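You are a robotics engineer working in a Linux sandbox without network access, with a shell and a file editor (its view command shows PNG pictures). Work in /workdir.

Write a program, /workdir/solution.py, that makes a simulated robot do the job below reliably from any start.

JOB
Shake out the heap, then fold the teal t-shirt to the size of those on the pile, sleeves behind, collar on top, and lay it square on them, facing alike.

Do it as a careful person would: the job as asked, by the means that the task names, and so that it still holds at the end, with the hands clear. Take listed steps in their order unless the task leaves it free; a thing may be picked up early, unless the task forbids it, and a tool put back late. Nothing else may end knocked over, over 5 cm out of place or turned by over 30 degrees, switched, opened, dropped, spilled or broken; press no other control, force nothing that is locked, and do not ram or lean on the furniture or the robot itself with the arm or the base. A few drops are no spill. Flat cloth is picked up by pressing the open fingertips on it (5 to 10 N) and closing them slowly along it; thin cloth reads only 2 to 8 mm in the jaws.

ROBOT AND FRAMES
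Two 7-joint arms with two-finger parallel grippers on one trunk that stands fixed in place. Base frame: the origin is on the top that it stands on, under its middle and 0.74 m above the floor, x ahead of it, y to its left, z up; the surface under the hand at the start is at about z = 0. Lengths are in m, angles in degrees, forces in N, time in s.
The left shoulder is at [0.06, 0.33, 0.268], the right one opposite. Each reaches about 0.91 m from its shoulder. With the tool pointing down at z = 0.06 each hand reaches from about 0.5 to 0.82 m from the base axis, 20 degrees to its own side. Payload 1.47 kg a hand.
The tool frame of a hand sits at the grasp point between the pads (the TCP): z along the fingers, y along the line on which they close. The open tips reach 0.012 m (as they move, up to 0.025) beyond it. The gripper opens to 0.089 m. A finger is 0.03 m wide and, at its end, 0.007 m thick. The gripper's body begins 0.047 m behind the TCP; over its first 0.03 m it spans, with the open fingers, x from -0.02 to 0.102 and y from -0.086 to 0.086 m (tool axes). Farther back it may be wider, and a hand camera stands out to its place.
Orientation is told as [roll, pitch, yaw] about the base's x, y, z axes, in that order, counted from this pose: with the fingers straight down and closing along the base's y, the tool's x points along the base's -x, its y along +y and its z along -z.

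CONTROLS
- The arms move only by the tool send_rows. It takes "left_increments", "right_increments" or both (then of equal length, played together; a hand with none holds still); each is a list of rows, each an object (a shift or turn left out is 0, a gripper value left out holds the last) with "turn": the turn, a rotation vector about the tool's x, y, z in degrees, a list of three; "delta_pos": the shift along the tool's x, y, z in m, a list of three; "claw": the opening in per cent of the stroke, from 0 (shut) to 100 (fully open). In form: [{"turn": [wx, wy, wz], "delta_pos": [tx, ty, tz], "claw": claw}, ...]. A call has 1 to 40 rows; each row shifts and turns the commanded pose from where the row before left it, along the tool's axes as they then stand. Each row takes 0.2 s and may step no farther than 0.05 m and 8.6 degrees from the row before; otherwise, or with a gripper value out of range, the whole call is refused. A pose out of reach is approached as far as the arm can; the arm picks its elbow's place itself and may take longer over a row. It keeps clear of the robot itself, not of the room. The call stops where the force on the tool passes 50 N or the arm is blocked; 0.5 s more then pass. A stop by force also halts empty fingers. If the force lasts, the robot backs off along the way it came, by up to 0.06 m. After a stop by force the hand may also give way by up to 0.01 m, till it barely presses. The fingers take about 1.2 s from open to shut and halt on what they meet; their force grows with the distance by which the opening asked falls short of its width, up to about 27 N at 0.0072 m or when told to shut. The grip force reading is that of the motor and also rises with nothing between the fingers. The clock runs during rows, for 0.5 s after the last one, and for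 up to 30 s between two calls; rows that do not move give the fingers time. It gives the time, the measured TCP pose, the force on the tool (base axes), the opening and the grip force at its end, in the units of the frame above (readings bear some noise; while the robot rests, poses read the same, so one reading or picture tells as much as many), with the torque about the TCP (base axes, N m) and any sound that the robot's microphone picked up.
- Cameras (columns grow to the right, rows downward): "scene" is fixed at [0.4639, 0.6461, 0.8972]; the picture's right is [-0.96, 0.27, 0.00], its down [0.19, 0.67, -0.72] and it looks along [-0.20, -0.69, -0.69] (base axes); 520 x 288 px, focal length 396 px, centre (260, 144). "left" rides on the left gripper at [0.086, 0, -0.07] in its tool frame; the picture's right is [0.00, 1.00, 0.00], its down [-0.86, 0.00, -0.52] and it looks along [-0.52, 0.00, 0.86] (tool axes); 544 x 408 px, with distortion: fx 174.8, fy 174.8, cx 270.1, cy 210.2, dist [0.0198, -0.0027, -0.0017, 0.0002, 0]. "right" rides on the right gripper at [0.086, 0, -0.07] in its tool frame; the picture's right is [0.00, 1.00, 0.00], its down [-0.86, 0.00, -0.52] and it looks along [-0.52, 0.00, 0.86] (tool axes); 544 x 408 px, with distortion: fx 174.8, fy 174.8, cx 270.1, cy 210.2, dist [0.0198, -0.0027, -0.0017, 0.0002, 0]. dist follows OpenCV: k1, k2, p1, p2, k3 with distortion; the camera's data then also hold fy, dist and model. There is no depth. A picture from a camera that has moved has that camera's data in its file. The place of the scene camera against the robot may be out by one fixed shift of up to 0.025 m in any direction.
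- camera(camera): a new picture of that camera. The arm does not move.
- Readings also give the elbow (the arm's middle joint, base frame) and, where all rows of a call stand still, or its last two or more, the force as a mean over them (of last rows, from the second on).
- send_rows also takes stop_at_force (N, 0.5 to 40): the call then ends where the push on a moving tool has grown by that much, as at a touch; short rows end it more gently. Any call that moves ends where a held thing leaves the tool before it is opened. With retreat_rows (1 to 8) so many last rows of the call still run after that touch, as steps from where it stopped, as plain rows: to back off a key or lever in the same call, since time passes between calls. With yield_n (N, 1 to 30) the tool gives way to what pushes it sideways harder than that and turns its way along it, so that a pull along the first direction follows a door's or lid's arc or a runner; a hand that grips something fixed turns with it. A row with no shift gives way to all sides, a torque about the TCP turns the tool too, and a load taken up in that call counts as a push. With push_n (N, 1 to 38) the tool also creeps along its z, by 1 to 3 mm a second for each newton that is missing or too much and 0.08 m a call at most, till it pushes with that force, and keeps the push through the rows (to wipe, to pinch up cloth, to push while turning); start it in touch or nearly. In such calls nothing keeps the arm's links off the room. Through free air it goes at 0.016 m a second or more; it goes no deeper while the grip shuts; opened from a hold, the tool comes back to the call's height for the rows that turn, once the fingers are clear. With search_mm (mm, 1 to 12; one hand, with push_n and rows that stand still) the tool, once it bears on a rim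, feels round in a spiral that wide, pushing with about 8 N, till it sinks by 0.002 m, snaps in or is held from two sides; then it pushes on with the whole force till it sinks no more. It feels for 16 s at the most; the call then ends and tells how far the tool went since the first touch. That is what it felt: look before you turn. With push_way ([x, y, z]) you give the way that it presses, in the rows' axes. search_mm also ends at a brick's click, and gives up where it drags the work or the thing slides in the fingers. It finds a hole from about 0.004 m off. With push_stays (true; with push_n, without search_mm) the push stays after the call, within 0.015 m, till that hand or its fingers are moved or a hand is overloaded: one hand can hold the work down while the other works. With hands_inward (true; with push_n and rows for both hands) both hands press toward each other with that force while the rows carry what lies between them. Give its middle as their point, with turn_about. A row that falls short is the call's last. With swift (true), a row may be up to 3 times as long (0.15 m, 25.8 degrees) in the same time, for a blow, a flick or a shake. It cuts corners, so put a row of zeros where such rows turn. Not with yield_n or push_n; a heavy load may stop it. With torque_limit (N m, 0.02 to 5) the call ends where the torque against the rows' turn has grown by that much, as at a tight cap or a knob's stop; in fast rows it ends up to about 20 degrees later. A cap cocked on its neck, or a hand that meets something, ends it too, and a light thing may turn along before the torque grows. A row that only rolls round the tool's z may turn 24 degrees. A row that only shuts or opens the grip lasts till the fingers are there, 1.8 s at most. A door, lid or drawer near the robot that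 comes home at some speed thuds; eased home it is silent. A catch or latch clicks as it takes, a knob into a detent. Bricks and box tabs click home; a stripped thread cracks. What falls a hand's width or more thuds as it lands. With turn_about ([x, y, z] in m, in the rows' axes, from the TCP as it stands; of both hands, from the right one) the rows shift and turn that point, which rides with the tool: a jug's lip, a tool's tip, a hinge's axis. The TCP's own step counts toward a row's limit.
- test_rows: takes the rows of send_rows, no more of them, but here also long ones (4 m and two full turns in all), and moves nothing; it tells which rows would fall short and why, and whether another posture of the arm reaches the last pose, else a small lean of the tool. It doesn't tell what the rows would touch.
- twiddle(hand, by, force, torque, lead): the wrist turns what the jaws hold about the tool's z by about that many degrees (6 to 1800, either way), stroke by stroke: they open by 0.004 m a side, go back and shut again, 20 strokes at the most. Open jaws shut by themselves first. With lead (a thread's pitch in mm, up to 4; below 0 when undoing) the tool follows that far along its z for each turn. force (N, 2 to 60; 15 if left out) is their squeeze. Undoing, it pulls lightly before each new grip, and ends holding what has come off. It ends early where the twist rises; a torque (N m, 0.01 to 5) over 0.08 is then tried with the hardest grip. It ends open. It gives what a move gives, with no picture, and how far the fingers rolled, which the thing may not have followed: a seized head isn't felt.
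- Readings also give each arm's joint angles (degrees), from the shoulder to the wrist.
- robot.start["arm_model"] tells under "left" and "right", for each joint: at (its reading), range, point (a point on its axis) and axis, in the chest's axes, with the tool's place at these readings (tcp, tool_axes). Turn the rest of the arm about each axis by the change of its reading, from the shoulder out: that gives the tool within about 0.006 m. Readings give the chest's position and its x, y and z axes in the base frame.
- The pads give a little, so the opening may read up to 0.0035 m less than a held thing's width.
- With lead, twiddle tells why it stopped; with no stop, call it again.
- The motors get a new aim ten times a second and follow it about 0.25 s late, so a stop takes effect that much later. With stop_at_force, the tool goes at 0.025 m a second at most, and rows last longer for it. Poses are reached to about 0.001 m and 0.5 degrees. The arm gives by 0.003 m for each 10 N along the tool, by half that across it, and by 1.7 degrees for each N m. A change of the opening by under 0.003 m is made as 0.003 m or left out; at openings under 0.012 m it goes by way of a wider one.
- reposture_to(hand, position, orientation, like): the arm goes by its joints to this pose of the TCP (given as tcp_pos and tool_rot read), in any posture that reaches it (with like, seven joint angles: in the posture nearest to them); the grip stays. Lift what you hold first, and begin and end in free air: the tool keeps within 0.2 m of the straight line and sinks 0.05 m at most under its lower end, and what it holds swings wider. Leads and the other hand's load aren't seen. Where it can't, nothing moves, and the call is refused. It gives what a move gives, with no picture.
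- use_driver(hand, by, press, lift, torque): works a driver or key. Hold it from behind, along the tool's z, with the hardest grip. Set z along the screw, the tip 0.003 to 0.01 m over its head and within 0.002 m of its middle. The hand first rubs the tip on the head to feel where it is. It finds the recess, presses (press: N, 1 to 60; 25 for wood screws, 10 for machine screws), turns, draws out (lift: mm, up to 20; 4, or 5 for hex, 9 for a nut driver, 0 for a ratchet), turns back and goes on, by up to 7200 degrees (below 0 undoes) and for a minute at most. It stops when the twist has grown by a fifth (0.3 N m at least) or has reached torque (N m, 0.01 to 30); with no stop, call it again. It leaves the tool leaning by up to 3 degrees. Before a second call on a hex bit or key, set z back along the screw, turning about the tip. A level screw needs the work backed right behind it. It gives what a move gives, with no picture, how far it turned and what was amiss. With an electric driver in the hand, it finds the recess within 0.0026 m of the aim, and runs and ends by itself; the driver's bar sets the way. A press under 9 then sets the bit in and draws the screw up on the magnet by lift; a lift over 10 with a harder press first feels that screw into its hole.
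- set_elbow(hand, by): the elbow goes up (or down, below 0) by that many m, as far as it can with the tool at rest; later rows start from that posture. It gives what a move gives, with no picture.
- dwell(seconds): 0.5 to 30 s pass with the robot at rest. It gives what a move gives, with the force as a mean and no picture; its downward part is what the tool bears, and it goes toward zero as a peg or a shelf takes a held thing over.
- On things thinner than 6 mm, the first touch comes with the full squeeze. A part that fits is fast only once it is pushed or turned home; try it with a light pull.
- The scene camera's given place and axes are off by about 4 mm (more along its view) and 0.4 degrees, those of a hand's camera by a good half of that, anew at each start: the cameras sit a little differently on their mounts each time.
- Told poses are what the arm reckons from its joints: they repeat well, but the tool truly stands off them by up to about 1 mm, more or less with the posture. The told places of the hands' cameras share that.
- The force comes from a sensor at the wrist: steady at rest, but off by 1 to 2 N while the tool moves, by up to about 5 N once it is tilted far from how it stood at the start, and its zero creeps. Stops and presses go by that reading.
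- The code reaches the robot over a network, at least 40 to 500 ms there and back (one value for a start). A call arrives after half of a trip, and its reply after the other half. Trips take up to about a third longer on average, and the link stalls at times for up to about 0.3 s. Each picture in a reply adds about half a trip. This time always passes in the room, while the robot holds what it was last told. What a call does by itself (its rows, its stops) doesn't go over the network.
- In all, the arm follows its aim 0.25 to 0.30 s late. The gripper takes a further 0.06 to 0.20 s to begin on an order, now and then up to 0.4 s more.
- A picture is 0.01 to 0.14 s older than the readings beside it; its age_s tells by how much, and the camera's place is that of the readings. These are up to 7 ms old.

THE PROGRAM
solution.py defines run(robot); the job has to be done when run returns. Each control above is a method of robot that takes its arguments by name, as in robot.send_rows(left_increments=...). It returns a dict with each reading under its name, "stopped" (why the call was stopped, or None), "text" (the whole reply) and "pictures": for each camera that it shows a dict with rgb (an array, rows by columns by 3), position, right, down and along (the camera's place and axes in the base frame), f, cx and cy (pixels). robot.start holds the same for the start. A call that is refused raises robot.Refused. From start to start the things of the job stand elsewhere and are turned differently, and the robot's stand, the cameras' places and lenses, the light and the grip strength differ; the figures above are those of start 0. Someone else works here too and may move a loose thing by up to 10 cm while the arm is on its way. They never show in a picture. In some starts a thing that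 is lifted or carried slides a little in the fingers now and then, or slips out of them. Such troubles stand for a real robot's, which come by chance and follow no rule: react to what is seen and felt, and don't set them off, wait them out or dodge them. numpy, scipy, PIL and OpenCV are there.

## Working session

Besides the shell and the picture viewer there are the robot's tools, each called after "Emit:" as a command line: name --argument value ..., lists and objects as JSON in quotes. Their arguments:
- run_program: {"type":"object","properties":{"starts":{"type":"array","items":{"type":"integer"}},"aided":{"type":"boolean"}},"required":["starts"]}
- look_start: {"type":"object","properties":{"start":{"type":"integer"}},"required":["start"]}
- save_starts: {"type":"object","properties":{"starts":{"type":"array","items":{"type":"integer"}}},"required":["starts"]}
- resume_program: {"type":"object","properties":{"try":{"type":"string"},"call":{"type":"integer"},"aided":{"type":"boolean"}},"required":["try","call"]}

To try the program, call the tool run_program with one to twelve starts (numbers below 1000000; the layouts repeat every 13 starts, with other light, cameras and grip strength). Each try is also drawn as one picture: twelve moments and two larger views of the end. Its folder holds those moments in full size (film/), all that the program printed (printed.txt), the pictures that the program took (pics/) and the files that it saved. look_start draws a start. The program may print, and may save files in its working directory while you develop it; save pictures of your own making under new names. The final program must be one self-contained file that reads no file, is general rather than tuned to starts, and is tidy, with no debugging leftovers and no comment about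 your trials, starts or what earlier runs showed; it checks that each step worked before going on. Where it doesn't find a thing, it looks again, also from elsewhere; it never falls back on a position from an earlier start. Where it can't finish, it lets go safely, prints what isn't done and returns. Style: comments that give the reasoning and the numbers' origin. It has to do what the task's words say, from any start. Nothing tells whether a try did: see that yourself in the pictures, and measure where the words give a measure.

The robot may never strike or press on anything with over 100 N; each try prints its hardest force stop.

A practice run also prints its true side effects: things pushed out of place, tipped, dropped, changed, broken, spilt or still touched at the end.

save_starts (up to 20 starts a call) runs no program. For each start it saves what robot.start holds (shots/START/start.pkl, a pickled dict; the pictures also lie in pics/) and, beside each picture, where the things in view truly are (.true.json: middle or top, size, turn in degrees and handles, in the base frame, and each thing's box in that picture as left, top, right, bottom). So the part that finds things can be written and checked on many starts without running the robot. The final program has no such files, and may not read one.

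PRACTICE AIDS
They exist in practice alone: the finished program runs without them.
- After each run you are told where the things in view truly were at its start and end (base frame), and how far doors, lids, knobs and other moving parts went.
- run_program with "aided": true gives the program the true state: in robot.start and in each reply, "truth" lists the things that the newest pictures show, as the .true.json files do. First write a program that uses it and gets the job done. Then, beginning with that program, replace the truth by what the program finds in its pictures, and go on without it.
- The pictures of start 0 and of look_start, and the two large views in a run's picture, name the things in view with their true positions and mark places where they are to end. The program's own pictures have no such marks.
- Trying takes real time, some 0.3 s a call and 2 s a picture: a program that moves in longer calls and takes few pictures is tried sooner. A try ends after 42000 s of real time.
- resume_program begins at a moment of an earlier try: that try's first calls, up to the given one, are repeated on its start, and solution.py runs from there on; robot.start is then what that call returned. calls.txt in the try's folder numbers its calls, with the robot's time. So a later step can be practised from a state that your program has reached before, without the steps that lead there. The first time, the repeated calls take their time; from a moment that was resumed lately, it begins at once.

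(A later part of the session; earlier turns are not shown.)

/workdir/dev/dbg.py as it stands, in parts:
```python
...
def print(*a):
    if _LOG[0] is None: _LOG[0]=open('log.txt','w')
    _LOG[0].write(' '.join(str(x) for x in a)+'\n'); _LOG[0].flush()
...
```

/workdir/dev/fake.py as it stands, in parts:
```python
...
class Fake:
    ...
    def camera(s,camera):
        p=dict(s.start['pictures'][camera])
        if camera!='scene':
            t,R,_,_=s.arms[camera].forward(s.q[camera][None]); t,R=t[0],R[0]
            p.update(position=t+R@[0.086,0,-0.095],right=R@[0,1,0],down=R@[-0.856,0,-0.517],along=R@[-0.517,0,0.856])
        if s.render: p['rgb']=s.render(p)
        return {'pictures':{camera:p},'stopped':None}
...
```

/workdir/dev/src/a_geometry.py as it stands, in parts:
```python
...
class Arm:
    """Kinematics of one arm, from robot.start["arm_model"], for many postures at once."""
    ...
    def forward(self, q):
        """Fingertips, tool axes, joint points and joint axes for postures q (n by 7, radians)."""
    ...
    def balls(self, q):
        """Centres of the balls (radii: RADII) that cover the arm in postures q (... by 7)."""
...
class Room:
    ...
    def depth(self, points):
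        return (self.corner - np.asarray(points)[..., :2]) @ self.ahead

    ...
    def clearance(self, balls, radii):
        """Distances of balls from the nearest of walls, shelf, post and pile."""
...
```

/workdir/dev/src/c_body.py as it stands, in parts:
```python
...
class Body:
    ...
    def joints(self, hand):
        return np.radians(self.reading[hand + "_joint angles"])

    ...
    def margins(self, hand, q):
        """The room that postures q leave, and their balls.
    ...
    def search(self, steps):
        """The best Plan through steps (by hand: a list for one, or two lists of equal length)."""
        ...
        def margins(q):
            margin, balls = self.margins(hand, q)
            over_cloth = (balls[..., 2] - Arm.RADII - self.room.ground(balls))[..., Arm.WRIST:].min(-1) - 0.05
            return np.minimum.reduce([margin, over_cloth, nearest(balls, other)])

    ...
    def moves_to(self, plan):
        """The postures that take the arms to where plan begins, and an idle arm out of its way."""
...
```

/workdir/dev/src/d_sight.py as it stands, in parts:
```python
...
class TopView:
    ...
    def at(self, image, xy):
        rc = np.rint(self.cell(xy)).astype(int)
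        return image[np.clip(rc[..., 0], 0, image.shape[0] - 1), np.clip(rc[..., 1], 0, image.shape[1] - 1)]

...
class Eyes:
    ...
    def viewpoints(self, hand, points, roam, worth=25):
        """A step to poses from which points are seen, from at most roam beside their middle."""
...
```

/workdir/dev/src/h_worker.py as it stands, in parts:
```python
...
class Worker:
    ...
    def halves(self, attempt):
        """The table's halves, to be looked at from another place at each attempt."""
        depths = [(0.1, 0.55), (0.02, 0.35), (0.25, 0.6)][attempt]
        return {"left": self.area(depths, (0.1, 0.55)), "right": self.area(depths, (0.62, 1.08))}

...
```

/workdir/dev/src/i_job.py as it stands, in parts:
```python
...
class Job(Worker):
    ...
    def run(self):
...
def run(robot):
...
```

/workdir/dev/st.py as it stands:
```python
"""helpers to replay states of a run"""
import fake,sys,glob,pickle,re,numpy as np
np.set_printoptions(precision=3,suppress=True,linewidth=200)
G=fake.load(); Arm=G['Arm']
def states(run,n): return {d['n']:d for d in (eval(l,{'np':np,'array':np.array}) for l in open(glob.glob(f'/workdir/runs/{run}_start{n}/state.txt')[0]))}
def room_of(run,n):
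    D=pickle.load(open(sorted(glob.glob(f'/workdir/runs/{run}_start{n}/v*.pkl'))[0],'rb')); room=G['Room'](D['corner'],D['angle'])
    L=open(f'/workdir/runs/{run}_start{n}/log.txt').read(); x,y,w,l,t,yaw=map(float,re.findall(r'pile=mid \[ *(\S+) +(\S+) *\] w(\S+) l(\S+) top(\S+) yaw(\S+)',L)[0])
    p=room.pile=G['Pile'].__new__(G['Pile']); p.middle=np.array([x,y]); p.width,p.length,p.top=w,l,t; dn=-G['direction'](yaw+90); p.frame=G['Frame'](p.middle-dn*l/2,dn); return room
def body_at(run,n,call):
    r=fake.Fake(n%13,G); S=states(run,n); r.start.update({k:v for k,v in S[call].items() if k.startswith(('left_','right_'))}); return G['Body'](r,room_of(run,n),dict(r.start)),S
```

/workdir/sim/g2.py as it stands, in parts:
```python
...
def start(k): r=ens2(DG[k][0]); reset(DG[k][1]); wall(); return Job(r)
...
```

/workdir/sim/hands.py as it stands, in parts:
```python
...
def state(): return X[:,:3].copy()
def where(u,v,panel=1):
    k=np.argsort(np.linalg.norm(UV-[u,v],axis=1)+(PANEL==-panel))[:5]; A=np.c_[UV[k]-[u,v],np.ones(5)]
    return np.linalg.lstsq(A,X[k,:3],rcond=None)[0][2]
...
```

```bash
cd /workdir/dev; cat > t40.py <<'E'
from st import *
for i in (84,6):
    r=fake.Fake(i,G); J=G['Job'](r); b=J.body; room=J.room
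    print(i,'room',room.corner,room.angle,'q',r.start['left_joint angles'],r.start['right_joint angles'],'scene',r.start['pictures']['scene']['position'],'base',b.arms['left'].base)
    steps={h:[J.eyes.viewpoints(h,p,0.09)] for h,p in J.halves(0).items()}
    plan=b.plan(steps,'x'); at={h:b.joints(h) for h in G['HANDS']}
    for h,q in b.moves_to(plan):
        qs=np.linspace(at[h],q,11); m,balls=b.margins(h,qs); print(h,np.degrees(q).round(),'margin',(m*1e3).round(),'other',(G['nearest'](balls,b.arms[G['OTHER'][h]].balls(at[G['OTHER'][h]]))*1e3).round()); at[h]=q
        top=balls[...,2]+Arm.RADII; k=top.argmax(1); print('   top',top.max(1),'depth',room.depth(balls[np.arange(11),k]))
        print('   tip',b.arms[h].forward(qs)[0][::2].tolist().__repr__()[:0],b.arms[h].forward(qs)[0][::5])
    bl=b.balls('left'); print(np.c_[room.depth(bl),room.run(bl),bl[:,2],Arm.RADII][5:18].T)
E
python3 t40.py
```

```text
84 room [0.408 0.469] 10.75 q [-20.8, 43.2, 101.9, 91.3, -42.4, 97.3, -101.3] [-54.6, -51.1, 18.6, 139.7, 14.4, 89.9, 137.3] scene [-0.037  0.365  0.685] base [0.06 0.33]
left [  46.  -34.    0.  138.   12.   84. -125.] margin [-19.  20.   7.  -3. -12. -18.  -1.  18.  23.  25.  25.] other [234. 185. 163. 160. 159. 167. 183. 204. 221. 237. 240.]
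   top [0.642 0.62  0.633 0.643 0.652 0.659 0.665 0.669 0.67  0.667 0.657] depth [0.113 0.152 0.192 0.233 0.273 0.31  0.343 0.37  0.39  0.401 0.402]
   tip  [[ 0.389 -0.04   0.317]
 [ 0.277  0.049  0.197]
 [ 0.208  0.101  0.257]]
right [-13. -31.  -0. 135.  -6.  89. 157.] margin [22. 23. 25. 28. 31. 34. 36. 39. 36. 32. 28.] other [240. 258. 260. 263. 266. 268. 272. 275. 276. 276. 277.]
   top [0.618 0.625 0.631 0.637 0.642 0.647 0.651 0.655 0.658 0.661 0.663] depth [0.292 0.528 0.536 0.542 0.547 0.549 0.55  0.548 0.545 0.54  0.534]
   tip  [[ 0.281 -0.43   0.293]
 [ 0.289 -0.421  0.281]
 [ 0.306 -0.415  0.257]]
[[0.169 0.128 0.116 0.115 0.115 0.114 0.059 0.052 0.114 0.113 0.113 0.11  0.117]
 [0.089 0.093 0.122 0.2   0.272 0.346 0.339 0.421 0.421 0.497 0.497 0.477 0.517]
 [0.489 0.452 0.551 0.561 0.57  0.579 0.578 0.588 0.588 0.597 0.542 0.502 0.501]
 [0.062 0.055 0.052 0.05  0.05  0.045 0.045 0.045 0.048 0.045 0.045 0.044 0.044]]
6 room [0.401 0.467] 11.25 q [-23.6, 34.7, 96.6, 93.2, -34.5, 91.1, -106.4] [-61.4, -23.4, 30.6, 124.7, 12.0, 76.1, 144.1] scene [0.008 0.287 0.797] base [0.06 0.33]
left [  2. -28.  29. 151.  31.  39. -80.] margin [-13.   1.  -6. -10. -12. -13. -11.   2.  22.  40.  24.] other [228. 191. 171. 167. 173. 184. 203. 228. 260. 298. 338.]
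   top [0.636 0.639 0.646 0.65  0.652 0.653 0.653 0.651 0.648 0.644 0.638] depth [0.111 0.172 0.201 0.229 0.257 0.284 0.31  0.336 0.36  0.384 0.407]
   tip  [[ 0.389 -0.041  0.311]
 [ 0.321 -0.002  0.155]
 [ 0.395  0.108  0.178]]
right [-27. -21.  -0. 128.  -9.  84. 144.] margin [18. 20. 22. 25. 28. 30. 31. 32. 34. 37. 39.] other [338. 338. 337. 336. 335. 335. 335. 335. 335. 336. 336.]
   top [0.671 0.672 0.673 0.673 0.674 0.675 0.675 0.675 0.675 0.675 0.675] depth [0.435 0.442 0.448 0.454 0.46  0.466 0.471 0.475 0.479 0.483 0.486]
   tip  [[ 0.403 -0.488  0.274]
 [ 0.362 -0.494  0.269]
 [ 0.324 -0.506  0.257]]
left [  47.  -34.    0.  139.   12.   84. -124.] margin [24. 43. 56. 54. 51. 48. 45. 41. 36. 30. 24.] other [336. 311. 289. 271. 257. 249. 246. 247. 250. 259. 271.]
   top [0.638 0.641 0.643 0.646 0.648 0.65  0.652 0.653 0.655 0.656 0.656] depth [0.407 0.411 0.414 0.416 0.416 0.416 0.414 0.411 0.407 0.401 0.394]
   tip  [[0.395 0.108 0.178]
 [0.293 0.07  0.216]
 [0.205 0.097 0.257]]
[[0.191 0.146 0.144 0.137 0.131 0.124 0.07  0.056 0.117 0.111 0.111 0.107 0.114]
 [0.084 0.081 0.12  0.199 0.27  0.345 0.333 0.415 0.42  0.496 0.496 0.476 0.516]
 [0.512 0.481 0.577 0.579 0.58  0.582 0.581 0.583 0.583 0.591 0.536 0.496 0.496]
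 [0.062 0.055 0.052 0.05  0.05  0.045 0.045 0.045 0.048 0.045 0.045 0.044 0.044]]
```

```bash
cd /workdir; awk '$2>150 && $2<200' runs/019_start79/calls.txt | tr '\n' ';'; echo; awk '$2>750 && $2<790' runs/019_start78/calls.txt | tr '\n' ';'
cat > solution.py <<'E'
def run(robot):
    print({k: v for k, v in robot.start.items() if k not in ("pictures", "arm_model", "text") and not k.startswith("chest")})
    for c in ("scene", "left", "right"):
        robot.camera(camera=c)
E
```

```text
74 150.5 s send_rows;75 152.0 s send_rows;76 153.7 s reposture_to;77 155.8 s reposture_to;78 155.9 s camera;79 156.1 s camera;80 161.1 s reposture_to;81 165.1 s reposture_to;82 169.3 s reposture_to;83 171.9 s reposture_to;84 172.8 s reposture_to;85 173.0 s camera;86 173.2 s camera;87 184.2 s reposture_to;88 185.1 s reposture_to;89 185.2 s camera;90 185.3 s camera;91 196.5 s reposture_to;92 197.4 s reposture_to;93 197.5 s camera;94 197.7 s camera;
358 752.1 s send_rows;359 753.5 s send_rows;360 755.2 s send_rows;361 756.6 s send_rows;362 758.4 s reposture_to;363 761.2 s reposture_to;364 761.6 s camera;365 762.1 s camera;366 765.7 s reposture_to;367 767.8 s reposture_to;368 769.1 s send_rows;369 772.6 s send_rows;370 776.3 s send_rows;371 778.5 s send_rows;372 780.0 s send_rows;373 781.3 s send_rows;374 783.0 s send_rows;375 786.4 s reposture_to;376 788.3 s reposture_to;377 788.6 s camera;378 789.1 s camera;
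```

Emit:
resume_program --try "019_start84" --call 2

```text
start 84: the program ran to its end; ended at 4 s after 3 calls; force stops 0; side effects: none; picture: runs/021_start84/film.png
truly, at the start (base frame, m): teal t-shirt middle [0.115, 0.116, 0.032], its own corners (two of the hem, then the upper outer ends) [[0.196, 0.147, 0.002], [0.124, 0.113, 0.001], [0.049, 0.203, 0.001], [0.185, 0.054, 0.001]], the middle of its top edge [0.022, 0.126, 0.002], 20% lying open; folded teal t-shirt middle [0.334, -0.499, 0.039], turned -89.0 degrees; folded teal t-shirt middle [0.342, -0.504, 0.018], turned -90.0 degrees; display board middle [0.338, -0.497, 0.004], turned -90.0 degrees
truly, at the end (base frame, m): teal t-shirt middle [0.115, 0.116, 0.032], its own corners (two of the hem, then the upper outer ends) [[0.196, 0.147, 0.002], [0.124, 0.113, 0.001], [0.049, 0.203, 0.001], [0.185, 0.054, 0.001]], the middle of its top edge [0.022, 0.126, 0.002], 20% lying open; folded teal t-shirt middle [0.334, -0.499, 0.039], turned -89.0 degrees; folded teal t-shirt middle [0.342, -0.504, 0.018], turned -90.0 degrees; display board middle [0.338, -0.497, 0.004], turned -90.0 degrees
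{'stopped': 'stopped (left hand): the arm was blocked; the commanded pose is now the measured one', 'clock': 3.5, 'left_tcp_pos': [0.2958, -0.0137, 0.2569], 'left_tool_rot': [25.7, -2.5, -7.9], 'left_wrist_force': [0.2, 1.2, -0.1], 'left_torque': [-0.16, 0.06, -0.01], 'left_finger_gap': 0.04, 'left_grip_force': 0.1, 'left_joint angles': [-6.5, 22.5, 82.7, 104.3, -32.2, 98.3, -104.4], 'left_elbow': [0.184, 0.2919, 0.536], 'right_tcp_pos': [0.2808, -0.4296, 0.3185], 'right_tool_rot': [0.0, -0.1, -0.1], 'right_wrist_force': [-0.1, -0.1, -0.2], 'right_torque': [0.03, 0.0, 0.0], 'right_finger_gap': 0.0396, 'right_grip_force': 0.1, 'right_joint angles': [-54.6, -51.1, 18.6, 139.7, 14.4, 89.8, 137.3], 'right_elbow': [-0.04, -0.16, 0.4909], 'the left forearm leant on something, up to 80 N': '', 'hardest press of base, trunk or arm so far': '78 N', 'stops so far': 1, 'stopped (left hand)': 'the arm was blocked; the commanded pose is now the measured one'}
```

```bash
cd /workdir/dev; cat > t41.py <<'E'
from st import *
r=fake.Fake(84,G); J=G['Job'](r); b=J.body; room=J.room
q=np.radians([-6.5, 22.5, 82.7, 104.3, -32.2, 98.3, -104.4]); m,bl=b.margins('left',q); print(m)
print(np.c_[room.depth(bl),room.run(bl),bl[:,2]+Arm.RADII,room.clearance(bl,Arm.RADII)][3:18].T)
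import os
for d in sorted(map(int,os.listdir('../shots'))):
    r=fake.Fake(d,G); room,_=G['survey'](r); b=G['Body'].__new__(G['Body']); b.room=room; b.arms=r.arms
    out=[]
    for h in G['HANDS']:
        m,bl=b.margins(h,np.radians(r.start[h+'_joint angles'])); c=room.clearance(bl,Arm.RADII); k=c[1:].argmin()+1
        if m<0.008: out.append('%s %.0f ball%d d%.3f r%.2f top%.3f foretop %s'%(h,m*1e3,k,room.depth(bl[k]),room.run(bl[k]),bl[k,2]+Arm.RADII[k],(bl[5:11,2]+Arm.RADII[5:11]).max().round(3)))
    if out: print(d,d%13,out)
E
python3 t41.py
```

```text
-0.005383029580116272
[[ 0.311  0.262  0.253  0.202  0.226  0.23   0.234  0.238  0.183  0.18   0.241  0.245  0.235  0.223  0.234]
 [ 0.076  0.077  0.133  0.129  0.193  0.269  0.338  0.41   0.409  0.489  0.483  0.555  0.533  0.5    0.535]
 [ 0.461  0.53   0.598  0.57   0.645  0.622  0.602  0.576  0.586  0.565  0.558  0.532  0.482  0.454  0.437]
 [ 0.179  0.11   0.042  0.07  -0.005  0.018  0.038  0.064  0.054  0.075  0.082  0.108  0.158  0.179  0.19 ]]
0 0 ['left -9 ball9 d0.285 r0.25 top0.649 foretop 0.677']
1 1 ['right -12 ball9 d0.304 r0.86 top0.652 foretop 0.676']
2 2 ['left -21 ball8 d0.307 r0.22 top0.662 foretop 0.678', 'right -10 ball9 d0.316 r0.78 top0.654 foretop 0.679']
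3 3 ['left -2 ball7 d0.258 r0.22 top0.642 foretop 0.642']
4 4 ['left 3 ball8 d0.315 r0.20 top0.639 foretop 0.669']
5 5 ['right -11 ball8 d0.331 r0.98 top0.665 foretop 0.684']
6 6 ['left -13 ball12 d0.056 r0.41 top0.628 foretop 0.63']
7 7 ['right -6 ball11 d0.260 r0.85 top0.646 foretop 0.687']
9 9 ['left -6 ball8 d0.317 r0.22 top0.649 foretop 0.677']
10 10 ['left -0 ball7 d0.254 r0.22 top0.640 foretop 0.64', 'right -2 ball14 d0.233 r0.94 top0.642 foretop 0.675']
11 11 ['right -19 ball14 d0.074 r0.71 top0.639 foretop 0.644']
12 12 ['left -17 ball8 d0.324 r0.22 top0.668 foretop 0.684', 'right -2 ball14 d0.218 r0.96 top0.642 foretop 0.677']
79 1 ['left 7 ball9 d0.305 r0.40 top0.633 foretop 0.669', 'right -13 ball9 d0.319 r0.91 top0.658 foretop 0.684']
84 6 ['left -19 ball12 d0.052 r0.42 top0.633 foretop 0.624']
106 2 ['left -10 ball8 d0.306 r0.25 top0.650 foretop 0.669', 'right -20 ball9 d0.306 r0.80 top0.661 foretop 0.684']
108 4 ['left -19 ball8 d0.308 r0.22 top0.660 foretop 0.675', 'right -24 ball14 d0.067 r0.85 top0.642 foretop 0.669']
109 5 ['right -6 ball7 d0.276 r0.94 top0.646 foretop 0.646']
117 0 ['left -7 ball9 d0.279 r0.25 top0.647 foretop 0.676']
119 2 ['left -12 ball8 d0.308 r0.19 top0.653 foretop 0.677', 'right -3 ball14 d0.162 r0.85 top0.643 foretop 0.663']
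121 4 ['left -8 ball8 d0.316 r0.20 top0.651 foretop 0.675', 'right -20 ball8 d0.306 r0.72 top0.660 foretop 0.676']
122 5 ['right -6 ball7 d0.275 r0.94 top0.646 foretop 0.646']
128 11 ['left 2 ball8 d0.337 r0.15 top0.654 foretop 0.678', 'right -1 ball14 d0.142 r0.70 top0.640 foretop 0.619']
130 0 ['left 7 ball8 d0.333 r0.21 top0.644 foretop 0.669']
132 2 ['left -14 ball8 d0.306 r0.21 top0.654 foretop 0.676', 'right -3 ball9 d0.329 r0.75 top0.653 foretop 0.669']
134 4 ['left -9 ball8 d0.318 r0.20 top0.653 foretop 0.676']
135 5 ['left -2 ball14 d0.231 r0.22 top0.642 foretop 0.685']
143 0 ['right -21 ball14 d0.080 r0.83 top0.642 foretop 0.668']
145 2 ['left -7 ball7 d0.327 r0.18 top0.656 foretop 0.656', 'right -4 ball9 d0.331 r0.76 top0.656 foretop 0.675']
148 5 ['right -2 ball7 d0.275 r0.94 top0.642 foretop 0.642']
154 11 ['left 8 ball8 d0.328 r0.16 top0.639 foretop 0.67']
```

Emit:
resume_program --try "019_start79" --call 81

```text
start 79: the program ran to its end; ended at 166 s after 3 calls; force stops 0; side effects: none; picture: runs/022_start79/film.png
truly, at the start (base frame, m): teal t-shirt middle [0.181, 0.478, 0.032], its own corners (two of the hem, then the upper outer ends) [[0.097, 0.46, 0.002], [0.173, 0.482, 0.001], [0.233, 0.381, 0.001], [0.122, 0.55, 0.001]], the middle of its top edge [0.272, 0.453, 0.002], 20% lying open; folded teal t-shirt middle [0.227, -0.038, 0.039], turned -64.0 degrees; folded teal t-shirt middle [0.233, -0.036, 0.018], turned -65.0 degrees; display board middle [0.229, -0.035, 0.004], turned -65.0 degrees
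truly, at the end (base frame, m): teal t-shirt middle [0.393, 0.391, 0.006], its own corners (two of the hem, then the upper outer ends) [[0.474, 0.519, 0.057], [0.326, 0.43, 0.017], [0.498, 0.13, 0.002], [0.19, 0.511, 0.008]], the middle of its top edge [0.273, 0.263, 0.002], 68% lying open; folded teal t-shirt middle [0.227, -0.038, 0.039], turned -64.0 degrees; folded teal t-shirt middle [0.233, -0.036, 0.018], turned -65.0 degrees
{'stopped': 'stopped (left hand): the arm was blocked (arm near the other arm); the commanded pose is now the measured one', 'clock': 165.1, 'left_tcp_pos': [0.4425, 0.5522, 0.1509], 'left_tool_rot': [9.7, -14.1, -91.0], 'left_wrist_force': [0.2, 0.1, -0.4], 'left_torque': [-0.02, 0.01, -0.02], 'left_finger_gap': 0.0399, 'left_grip_force': 0.0, 'left_joint angles': [-12.5, 1.6, -24.9, 129.5, 22.5, 52.3, 38.4], 'left_elbow': [0.1098, 0.364, 0.5602], 'right_tcp_pos': [0.2293, 0.4042, 0.1144], 'right_tool_rot': [0.1, 12.1, -126.2], 'right_wrist_force': [-0.3, -0.5, 0.4], 'right_torque': [0.07, -0.03, -0.01], 'right_finger_gap': 0.0403, 'right_grip_force': 0.0, 'right_joint angles': [63.8, 65.9, 38.3, 43.8, -43.0, 68.7, 38.2], 'right_elbow': [0.156, -0.0609, 0.35], 'stops so far': 1, 'stopped (left hand)': 'the arm was blocked (arm near the other arm); the commanded pose is now the measured one'}
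```

```bash
cd /workdir/dev; python3 final.py; cat > t42.py <<'E'
from st import *
r=fake.Fake(79,G); J=G['Job'](r); b=J.body; room=J.room
ql=np.radians([-12.5, 1.6, -24.9, 129.5, 22.5, 52.3, 38.4]); qr=np.radians([63.8, 65.9, 38.3, 43.8, -43.0, 68.7, 38.2])
A,B=b.arms['left'].balls(ql),b.arms['right'].balls(qr)
D=np.linalg.norm(A[:,None]-B,axis=2)-Arm.WIDE_RADII[:,None]-Arm.WIDE_RADII
for k in np.argsort(D,axis=None)[:8]:
    i,j=np.unravel_index(k,D.shape); print(i,j,D[i,j].round(3),A[i],B[j])
print(b.margins('left',ql)[0],b.margins('right',qr)[0])
E
python3 t42.py; ls ../runs/022_start79/pics; grep -l "other arm" ../runs/01[4-8]*/log.txt; grep -h -o ".\{60\}other arm.\{20\}" ../runs/01[4-8]*/log.txt | cut -c1-140 | sort | uniq -c
```

```text
2188 lines
2 13 0.007 [0.073 0.281 0.35 ] [0.203 0.287 0.343]
2 10 0.018 [0.073 0.281 0.35 ] [0.202 0.213 0.358]
0 17 0.022 [0.06  0.33  0.268] [0.194 0.389 0.271]
3 14 0.024 [0.064 0.331 0.414] [0.198 0.361 0.363]
1 13 0.028 [0.073 0.271 0.268] [0.203 0.287 0.343]
2 14 0.029 [0.073 0.281 0.35 ] [0.198 0.361 0.363]
0 15 0.031 [0.06  0.33  0.268] [0.205 0.37  0.31 ]
3 13 0.036 [0.064 0.331 0.414] [0.203 0.287 0.343]
0.024278865299271868 0.019599999999999996
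107_scene.json
107_scene.png
108_left.json
108_left.png
109_right.json
109_right.png
../runs/017_start61/log.txt
../runs/018_start66/log.txt
      1 ached as far as the a: row 1 (row 1: the arm would meet the other arm; short by 0.023 m a
      1 ached as far as the a: row 1 (row 1: the arm would meet the other arm; short by 0.101 m a
```

View /workdir/runs/022_start79/film.png

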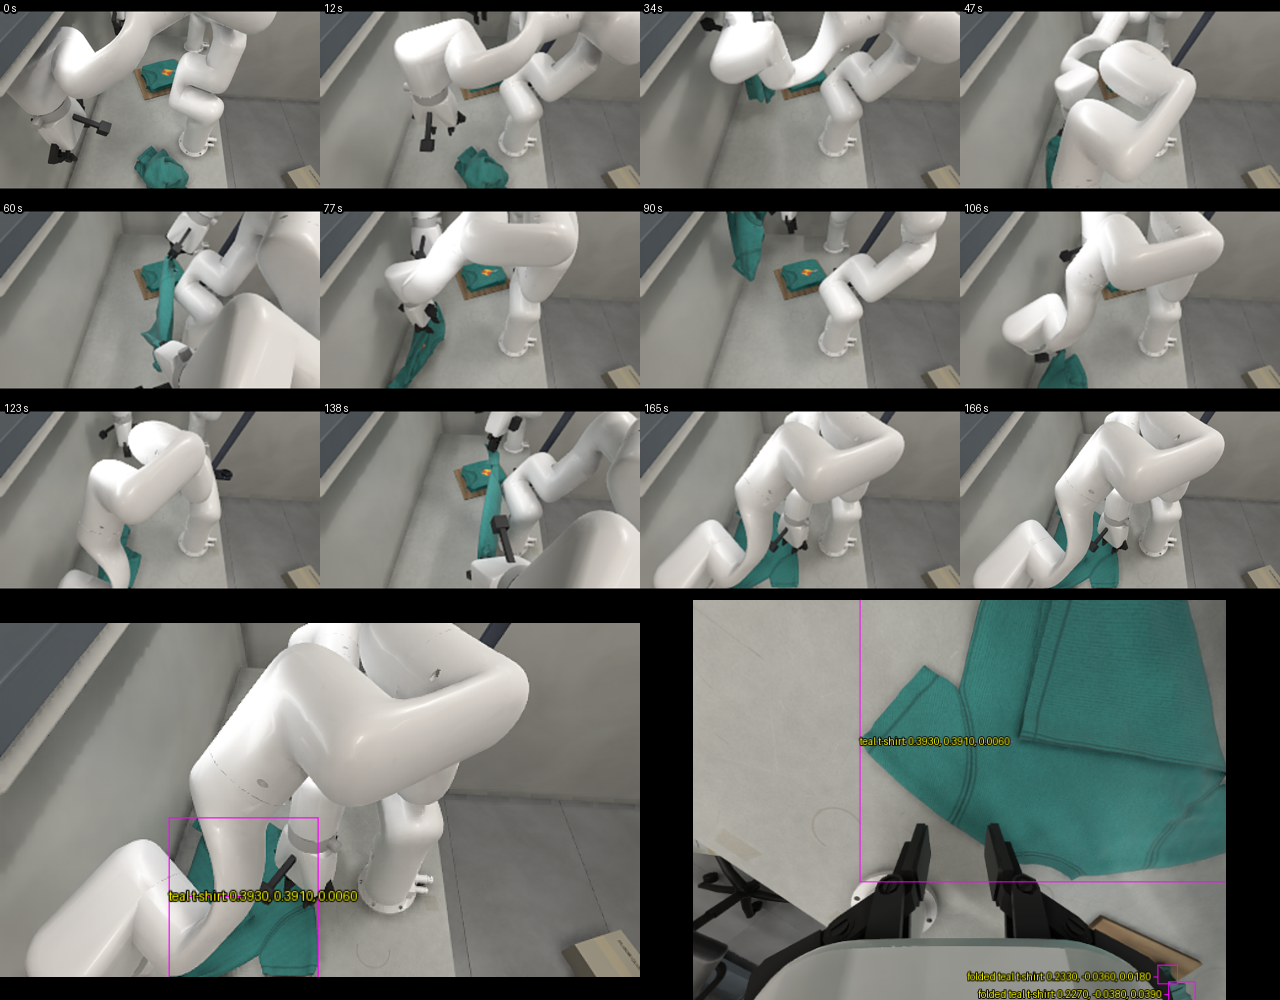

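```bash
cd /workdir/dev; head -c 900 ../runs/018_start62/state.txt; echo; sed -n 3p ../runs/018_start62/state.txt | head -c 900; echo; cat odd2.py; cat ps.py | head -30
```

```text
{'n': 1, 'kw': {'left_increments': [{'delta_pos': [0.0, 0.0, 0.0], 'turn': [0.0, 0.0, 0.0], 'claw': 44.943820224719104}], 'right_increments': [{'delta_pos': [0.0, 0.0, 0.0], 'turn': [0.0, 0.0, 0.0], 'claw': 44.943820224719104}]}, 'stopped': None, 'clock': 1.9, 'left_tcp_pos': [0.3205, 0.0114, 0.3363], 'left_tool_rot': [0.0, 0.0, 0.0], 'left_wrist_force': [-0.1, 0.1, 0.1], 'left_mean force': [0.03, 0.04, 0.01], 'left_torque': [-0.01, -0.01, 0.0], 'left_finger_gap': 0.04, 'left_grip_force': 0.1, 'left_joint angles': [33.4, -13.6, 15.2, 112.9, 3.6, 80.3, -132.4], 'left_elbow': [0.0359, 0.3289, 0.5652], 'right_tcp_pos': [0.4407, -0.4553, 0.3015], 'right_tool_rot': [0.0, 0.0, 0.0], 'right_wrist_force': [-0.1, -0.1, -0.1], 'right_mean force': [-0.06, -0.01, -0.01], 'right_torque': [0.01, -0.01, 0.0], 'right_finger_gap': 0.0403, 'right_grip_force': 0.2, 'right_joint angles': [-70.0, -22.1, 43.7
{'n': 3, 'kw': {'hand': 'right', 'position': [0.3428165411032099, -0.4127438773004175, 0.28127401613910885], 'like': [-11.733454147898158, -25.05531664135222, -1.0106759873451665e-10, 130.72964173731623, -5.5863062909691905, 87.19429515977316, 157.1727107413185], 'orientation': [-4.770832022195275e-15, 13.999999999999995, 12.0]}, 'stopped': None, 'clock': 6.1, 'left_tcp_pos': [0.2338, 0.1006, 0.281], 'left_tool_rot': [-0.2, 14.1, 12.0], 'left_wrist_force': [0.1, 0.2, -0.2], 'left_torque': [-0.03, 0.02, 0.02], 'left_finger_gap': 0.04, 'left_grip_force': 0.0, 'left_joint angles': [43.8, -31.5, -0.5, 136.6, 11.5, 83.1, -126.8], 'left_elbow': [-0.0179, 0.4051, 0.5451], 'right_tcp_pos': [0.3429, -0.413, 0.2812], 'right_tool_rot':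 [0.0, 14.0, 12.0], 'right_wrist_force': [-0.1, -0.1, 0.1], 'right_torque': [0.02, -0.01, -0.02], 'right_finger_gap': 0.0403, 'right_grip_force': 0.1, 'right_joint an
"""odd2.py NNN : for odd replies, the nearest pair of balls by the model"""
import fake,sys,glob,pickle,re,numpy as np
G=fake.load(); Arm=G['Arm']; R=pickle.load(open('rooms.pkl','rb'))
for f in sorted(glob.glob('/workdir/runs/%s*/state.txt'%sys.argv[1])):
    n=int(re.search(r'start(\d+)',f)[1]); st=pickle.load(open(f'/workdir/shots/{n%13}/start.pkl','rb'))
    arms={h:Arm(st['arm_model'][h],np.array(st['chest position'])) for h in G['HANDS']}
    for l in open(f):
        if not any(k in l for k in('out of reach','leant','blocked')): continue
        d=eval(l,{'np':np,'array':np.array})
        b={h:arms[h].balls(np.radians(d[h+'_joint angles'])) for h in arms}
        D=np.linalg.norm(b['left'][:,None]-b['right'],axis=2)-Arm.WIDE_RADII[:,None]-Arm.WIDE_RADII
        i,j=np.unravel_index(D.argmin(),D.shape)
        print(n,d['n'],'gap %.3f L%d R%d'%(D.min(),i,j),'qL',np.round(d['left_joint angles']).astype(int),'qR',np.round(d['right_joint angles']).astype(int))
        for k,v in d.items():
            if any(x in k+str(v) for x in('out of reach','leant','blocked')): print('     ',k[:60],':',str(v)[:230])
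"""ps.py NNN [starts]: packet stories"""
import sys,glob,re
for f in sorted(glob.glob('/workdir/runs/%s*/log.txt'%sys.argv[1])):
    n=f.split('start')[1].split('/')[0]
    if sys.argv[2:] and n not in sys.argv[2:]: continue
    tag=''
    for l in open(f):
        s=l.strip()
        if s.startswith('layout'): print(n,'strokes',re.search(r"'strokes': (\d)",s)[1]) if 'strokes' in s else print(n)
        elif s.startswith('leans'): print('  ',s.split('=')[1].replace(' ',''))
        elif s.startswith('end '): v=s.split('-> ')[1][:3]
        elif s.startswith(('stroked','nudged')): tag=s[:1]
        elif s.startswith('packet'): print('   ',tag or '-',v,re.sub(r'\s+',' ',re.sub(r'\.(?=[ \]])|size=|shift=|faults=|packet |urn=','',s)).replace('0.','.').replace('[ ','[')); tag=''
        elif s.startswith(('ACCEPTED','fetched','no stroke')): print('   ',s.split(' | ')[0][:90])
```

```bash
cd /workdir/dev; cat > t43.py <<'E'
from st import *
rows=[]
for run in('015','017','018'):
  for f in sorted(glob.glob('/workdir/runs/%s_start*/state.txt'%run)):
    n=int(re.search(r'start(\d+)',f)[1]); r=fake.Fake(n%13,G); S=states(run,n); loc=[]
    for k,d in S.items():
        if 'like' in d['kw'] and k-1 in S and 'clock' in S[k-1] and 'like' in S[k-1]['kw'] and 'clock' in d:
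            h=d['kw']['hand']; a,b=(np.radians(x[h+'_joint angles']) for x in(S[k-1],d)); tip,tool,_,_=r.arms[h].forward(np.linspace(a,b,21)); tcp=tip-.025*tool[:,:,2]
            sink=min(tcp[0,2],tcp[-1,2])-tcp[:,2].min(); stray=G['from_segment'](tcp,tcp[0],tcp[-1]+1e-6).max()
            loc.append([n,k,np.degrees(np.abs(a-b).max()),d['clock']-S[k-1]['clock'],sink,stray,np.linalg.norm(np.diff(tcp,axis=0),axis=1).sum()])
    rows+=loc
R=np.array(rows); print(len(R)); 
ex=R[:,3]-R[:,2]/50
for n in set(R[:,0]): ex[R[:,0]==n]-=np.median(ex[R[:,0]==n])
for lo,hi in((0,.01),(.01,.03),(.03,.04),(.04,.05),(.05,.06),(.06,.08),(.08,1)):
    m=(R[:,4]>=lo)&(R[:,4]<hi)&(R[:,5]<.2)
    if m.any(): print('sink',lo,hi,m.sum(),np.percentile(ex[m],[10,50,90,100]))
for lo,hi in((0,.1),(.1,.15),(.15,.2),(.2,1)):
    m=(R[:,5]>=lo)&(R[:,5]<hi)&(R[:,4]<.05)
    if m.any(): print('stray',lo,hi,m.sum(),np.percentile(ex[m],[10,50,90,100]))
print(np.c_[R,ex][np.argsort(-ex)[:14]])
print(np.c_[R,ex][(R[:,4]>.05)|(R[:,5]>.2)][:30])
E
python3 t43.py
```

```text
1328
sink 0 0.01 1321 [-0.081  0.     0.728  1.01 ]
sink 0.01 0.03 1 [0.07 0.07 0.07 0.07]
sink 0.03 0.04 1 [0.018 0.018 0.018 0.018]
sink 0.04 0.05 1 [-0.036 -0.036 -0.036 -0.036]
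stray 0 0.1 1294 [-0.08   0.     0.729  1.01 ]
stray 0.1 0.15 16 [-0.04   0.018  0.176  0.69 ]
stray 0.15 0.2 14 [-0.113 -0.025  0.665  0.71 ]
stray 0.2 1 4 [-0.099 -0.077 -0.052 -0.05 ]
[[ 63.    437.     15.5     2.2     0.      0.002   0.121   1.01 ]
 [ 70.    251.     39.5     2.6     0.      0.025   0.252   0.936]
 [ 57.     45.     12.8     2.2     0.      0.004   0.13    0.894]
 [ 46.      3.     12.9     2.1     0.      0.002   0.124   0.888]
 [ 52.    256.     21.7     2.2     0.      0.024   0.239   0.882]
 [ 45.     96.     34.3     2.5     0.      0.011   0.21    0.88 ]
 [ 44.      4.     23.7     2.4     0.      0.006   0.13    0.87 ]
 [ 57.    269.     39.      2.7     0.      0.074   0.419   0.87 ]
 [ 65.    379.     21.6     2.4     0.      0.025   0.247   0.86 ]
 [ 53.    149.     37.3     2.5     0.      0.018   0.197   0.854]
 [ 45.     53.     35.6     2.5     0.      0.004   0.118   0.854]
 [ 52.    280.      8.1     1.9     0.      0.001   0.041   0.854]
 [ 46.    119.     34.9     2.5     0.      0.021   0.305   0.848]
 [ 67.     60.     16.1     2.      0.      0.014   0.189   0.848]]
[[ 43.     11.    130.3     3.4     0.      0.223   0.778  -0.058]
 [ 56.     12.    131.3     3.4     0.      0.226   0.781  -0.096]
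 [ 69.     11.    131.5     3.3     0.      0.218   0.766  -0.1  ]
 [ 69.    123.    179.      4.3     0.      0.217   0.694  -0.05 ]]
```

```bash
cd /workdir/dev; cat > t44.py <<'E'
from st import *
import collections
C=collections.defaultdict(list)
for run in('014','015','017','018'):
  for f in sorted(glob.glob('/workdir/runs/%s_start*/state.txt'%run)):
    n=int(re.search(r'start(\d+)',f)[1]); seen=set()
    for k,d in states(run,n).items():
        for key,v in d.items():
            if key.startswith(('left_','right_','chest')) or key in('n','kw','clock','stopped'): continue
            kk=re.sub(r'\d+','#',key)
            if 'press' in key or 'leant' in key:
                if (key,v) not in seen: print(run,n,k,key,v,'repost' if 'like' in d['kw'] else [x for x in d['kw'] if 'incr' not in x], d.get('stopped'))
                seen.add((key,v))
            C[kk].append((n,re.sub(r'\d+','#',str(v))[:70]))
for k,v in C.items(): print(len(v),len({a for a,_ in v}),k[:70],collections.Counter(b for _,b in v).most_common(3))
E
python3 t44.py | cut -c1-330
```

```text
018 72 308 the right forearm leant on something, up to 48 N  repost stopped (right hand): the arm was blocked (forearm on something outside); the commanded pose is now the measured one
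018 72 308 hardest press of base, trunk or arm so far 41 N repost stopped (right hand): the arm was blocked (forearm on something outside); the commanded pose is now the measured one
018 72 309 the right forearm leant on something, up to 25 N  repost None
018 72 424 the right forearm leant on something, up to 29 N  repost stopped (right hand): the arm was blocked (forearm on something outside); the commanded pose is now the measured one
4856 48 left joints allow a turn about the tool's z of [('[#.#, -#.#]', 4850), ('[#.#, #.#]', 6)]
5578 48 right joints allow a turn about the tool's z of [('[#.#, -#.#]', 5574), ('[#.#, #.#]', 4)]
10212 48 truth [("[{'name': 'teal t-shirt', 'centre': [#.#, #.#, #.#], 'corners': [[#.#,", 6559), ("[{'name': 'teal t-shirt', 'centre': [#.#, -#.#, #.#], 'corners': [[#.#", 3168), ("[{'name': 'teal t-shirt', 'centre': [#.#, -#.#, #.#], 'corners': [[-#.", 429)]
103 39 stopped in row # (left hand) [('the force on the tool changed by as much as was asked; the commanded p', 102), ('the held thing left the tool; the commanded pose is now the measured o', 1)]
69 36 stopped in row # (right hand) [('the force on the tool changed by as much as was asked; the commanded p', 69)]
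254 2 stops so far [('#', 153), ('#, the hardest at # N', 101)]
11 1 stopped (left hand) [('the force on the tool passed its limit at # N (the readings are from a', 11)]
6 3 left hand out of reach, approached as far as the arm can [("row # (row #: the arm would meet the robot's body; short by #.# m and ", 4), ('row # (row #: the arm would meet the other arm; short by #.# m and #.#', 2)]
3 1 the right forearm leant on something, up to # N [('', 3)]
153 1 hardest press of base, trunk or arm so far [('# N', 153)]
2 1 stopped (right hand) [('the arm was blocked (forearm on something outside); the commanded pose', 2)]
```

Emit:
save_starts --starts '[300,301,302,303,304,305,306,307,308,309,310,311,312,313,314,315,316,317,318,319]'

```text
shots/300: start.pkl, pics/000_scene.true.json, pics/000_right.true.json, pics/000_left.true.json
shots/301: start.pkl, pics/000_scene.true.json, pics/000_right.true.json, pics/000_left.true.json
shots/302: start.pkl, pics/000_scene.true.json, pics/000_right.true.json, pics/000_left.true.json
shots/303: start.pkl, pics/000_scene.true.json, pics/000_right.true.json, pics/000_left.true.json
shots/304: start.pkl, pics/000_scene.true.json, pics/000_right.true.json, pics/000_left.true.json
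shots/305: start.pkl, pics/000_scene.true.json, pics/000_right.true.json, pics/000_left.true.json
shots/306: start.pkl, pics/000_scene.true.json, pics/000_right.true.json, pics/000_left.true.json
shots/307: start.pkl, pics/000_scene.true.json, pics/000_right.true.json, pics/000_left.true.json
shots/308: start.pkl, pics/000_scene.true.json, pics/000_right.true.json, pics/000_left.true.json
shots/309: start.pkl, pics/000_scene.true.json, pics/000_right.true.json, pics/000_left.true.json
shots/310: start.pkl, pics/000_scene.true.json, pics/000_right.true.json, pics/000_left.true.json
shots/311: start.pkl, pics/000_scene.true.json, pics/000_right.true.json, pics/000_left.true.json
shots/312: start.pkl, pics/000_scene.true.json, pics/000_right.true.json, pics/000_left.true.json
shots/313: start.pkl, pics/000_scene.true.json, pics/000_right.true.json, pics/000_left.true.json
shots/314: start.pkl, pics/000_scene.true.json, pics/000_right.true.json, pics/000_left.true.json
shots/315: start.pkl, pics/000_scene.true.json, pics/000_right.true.json, pics/000_left.true.json
shots/316: start.pkl, pics/000_scene.true.json, pics/000_right.true.json, pics/000_left.true.json
shots/317: start.pkl, pics/000_scene.true.json, pics/000_right.true.json, pics/000_left.true.json
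shots/318: start.pkl, pics/000_scene.true.json, pics/000_right.true.json, pics/000_left.true.json
shots/319: start.pkl, pics/000_scene.true.json, pics/000_right.true.json, pics/000_left.true.json
```

Emit:
save_starts --starts '[320,321,322,323,324,325,326,327,328,329,330,331,332,333,334,335,336,337,338,339]'

```text
shots/320: start.pkl, pics/000_scene.true.json, pics/000_right.true.json, pics/000_left.true.json
shots/321: start.pkl, pics/000_scene.true.json, pics/000_right.true.json, pics/000_left.true.json
shots/322: start.pkl, pics/000_scene.true.json, pics/000_right.true.json, pics/000_left.true.json
shots/323: start.pkl, pics/000_scene.true.json, pics/000_right.true.json, pics/000_left.true.json
shots/324: start.pkl, pics/000_scene.true.json, pics/000_right.true.json, pics/000_left.true.json
shots/325: start.pkl, pics/000_scene.true.json, pics/000_right.true.json, pics/000_left.true.json
shots/326: start.pkl, pics/000_scene.true.json, pics/000_right.true.json, pics/000_left.true.json
shots/327: start.pkl, pics/000_scene.true.json, pics/000_right.true.json, pics/000_left.true.json
shots/328: start.pkl, pics/000_scene.true.json, pics/000_right.true.json, pics/000_left.true.json
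shots/329: start.pkl, pics/000_scene.true.json, pics/000_right.true.json, pics/000_left.true.json
shots/330: start.pkl, pics/000_scene.true.json, pics/000_right.true.json, pics/000_left.true.json
shots/331: start.pkl, pics/000_scene.true.json, pics/000_right.true.json, pics/000_left.true.json
shots/332: start.pkl, pics/000_scene.true.json, pics/000_right.true.json, pics/000_left.true.json
shots/333: start.pkl, pics/000_scene.true.json, pics/000_right.true.json, pics/000_left.true.json
shots/334: start.pkl, pics/000_scene.true.json, pics/000_right.true.json, pics/000_left.true.json
shots/335: start.pkl, pics/000_scene.true.json, pics/000_right.true.json, pics/000_left.true.json
shots/336: start.pkl, pics/000_scene.true.json, pics/000_right.true.json, pics/000_left.true.json
shots/337: start.pkl, pics/000_scene.true.json, pics/000_right.true.json, pics/000_left.true.json
shots/338: start.pkl, pics/000_scene.true.json, pics/000_right.true.json, pics/000_left.true.json
shots/339: start.pkl, pics/000_scene.true.json, pics/000_right.true.json, pics/000_left.true.json
```

```bash
cd /workdir/dev; cat > first.py <<'E'
"""first.py: clearance of the first moves from the shelf as it is thought to be, for all saved starts"""
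from st import *
import os,time
res=[]; t0=time.time(); nm=0
for i in sorted(map(int,os.listdir('../shots'))):
    r=fake.Fake(i,G)
    try: J=G['Job'](r)
    except G['Failure'] as e: print(i,'survey',e); continue
    if r.clock: print(i,'looked again')
    b=J.body; room=J.room
    try:
        plan=b.plan({h:[J.eyes.viewpoints(h,p,0.09)] for h,p in J.halves(0).items()},'x'); moves=b.moves_to(plan)
    except G['Failure'] as e: print(i,i%13,e); continue
    at={h:b.joints(h) for h in G['HANDS']}; nm+=len(moves)
    for h,q in moves:
        bl=b.arms[h].balls(np.linspace(at[h],q,41)); at[h]=q
        o,be=room.depth(bl)-.26,.64-bl[...,2]; c=(np.where((o>0)&(be>0),np.hypot(o,be),np.maximum(o,be))-Arm.RADII)
        full=room.clearance(bl,Arm.RADII)[:,1:]
        worse=np.where(c.min(0)<c[0]-.001,c.min(0),1); w2=np.where(full.min(0)<full[0]-.001,full.min(0),1)
        if worse.min()<.004 or w2.min()<0: print(i,i%13,h,'true %.0f (ball %d, from %.0f)'%(worse.min()*1e3,worse.argmin(),c[0,worse.argmin()]*1e3),'model %.0f (ball %d from %.0f)'%(w2.min()*1e3,w2.argmin()+1,full[0,w2.argmin()]*1e3))
print('moves',nm,'cpu',time.time()-t0)
E
OMP_NUM_THREADS=1 python3 first.py
```

```text
5 5 right true 27 (ball 11, from 43) model -6 (ball 4 from 7)
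6 6 left true -13 (ball 7, from 11) model -13 (ball 7 from 10)
10 10 left true 22 (ball 7, from 26) model -0 (ball 7 from 20)
84 6 left true -10 (ball 7, from 37) model -18 (ball 7 from 28)
108 4 left true 1000 (ball 0, from 366) model -9 (ball 9 from -8)
109 5 right true 18 (ball 7, from 25) model -6 (ball 7 from 15)
122 5 right true 18 (ball 7, from 24) model -6 (ball 7 from 14)
148 5 right true 52 (ball 9, from 54) model -1 (ball 4 from 17)
303 4 left true 1000 (ball 0, from 369) model -9 (ball 9 from -6)
314 2 left true 22 (ball 9, from 36) model -0 (ball 8 from 10)
317 5 right true 21 (ball 7, from 24) model -2 (ball 7 from 14)
317 5 right true 45 (ball 11, from 67) model -5 (ball 4 from 9)
327 2 left true 21 (ball 9, from 26) model -2 (ball 8 from 0)
330 5 right true 22 (ball 8, from 27) model -1 (ball 7 from 12)
330 5 right true 38 (ball 9, from 42) model -1 (ball 4 from 4)
330 5 right true 35 (ball 9, from 38) model -3 (ball 4 from 0)
332 7 right true 15 (ball 8, from 16) model -0 (ball 8 from 13)
334 9 left true 12 (ball 7, from 14) model -14 (ball 7 from -8)
moves 195 cpu 34.55898141860962
```

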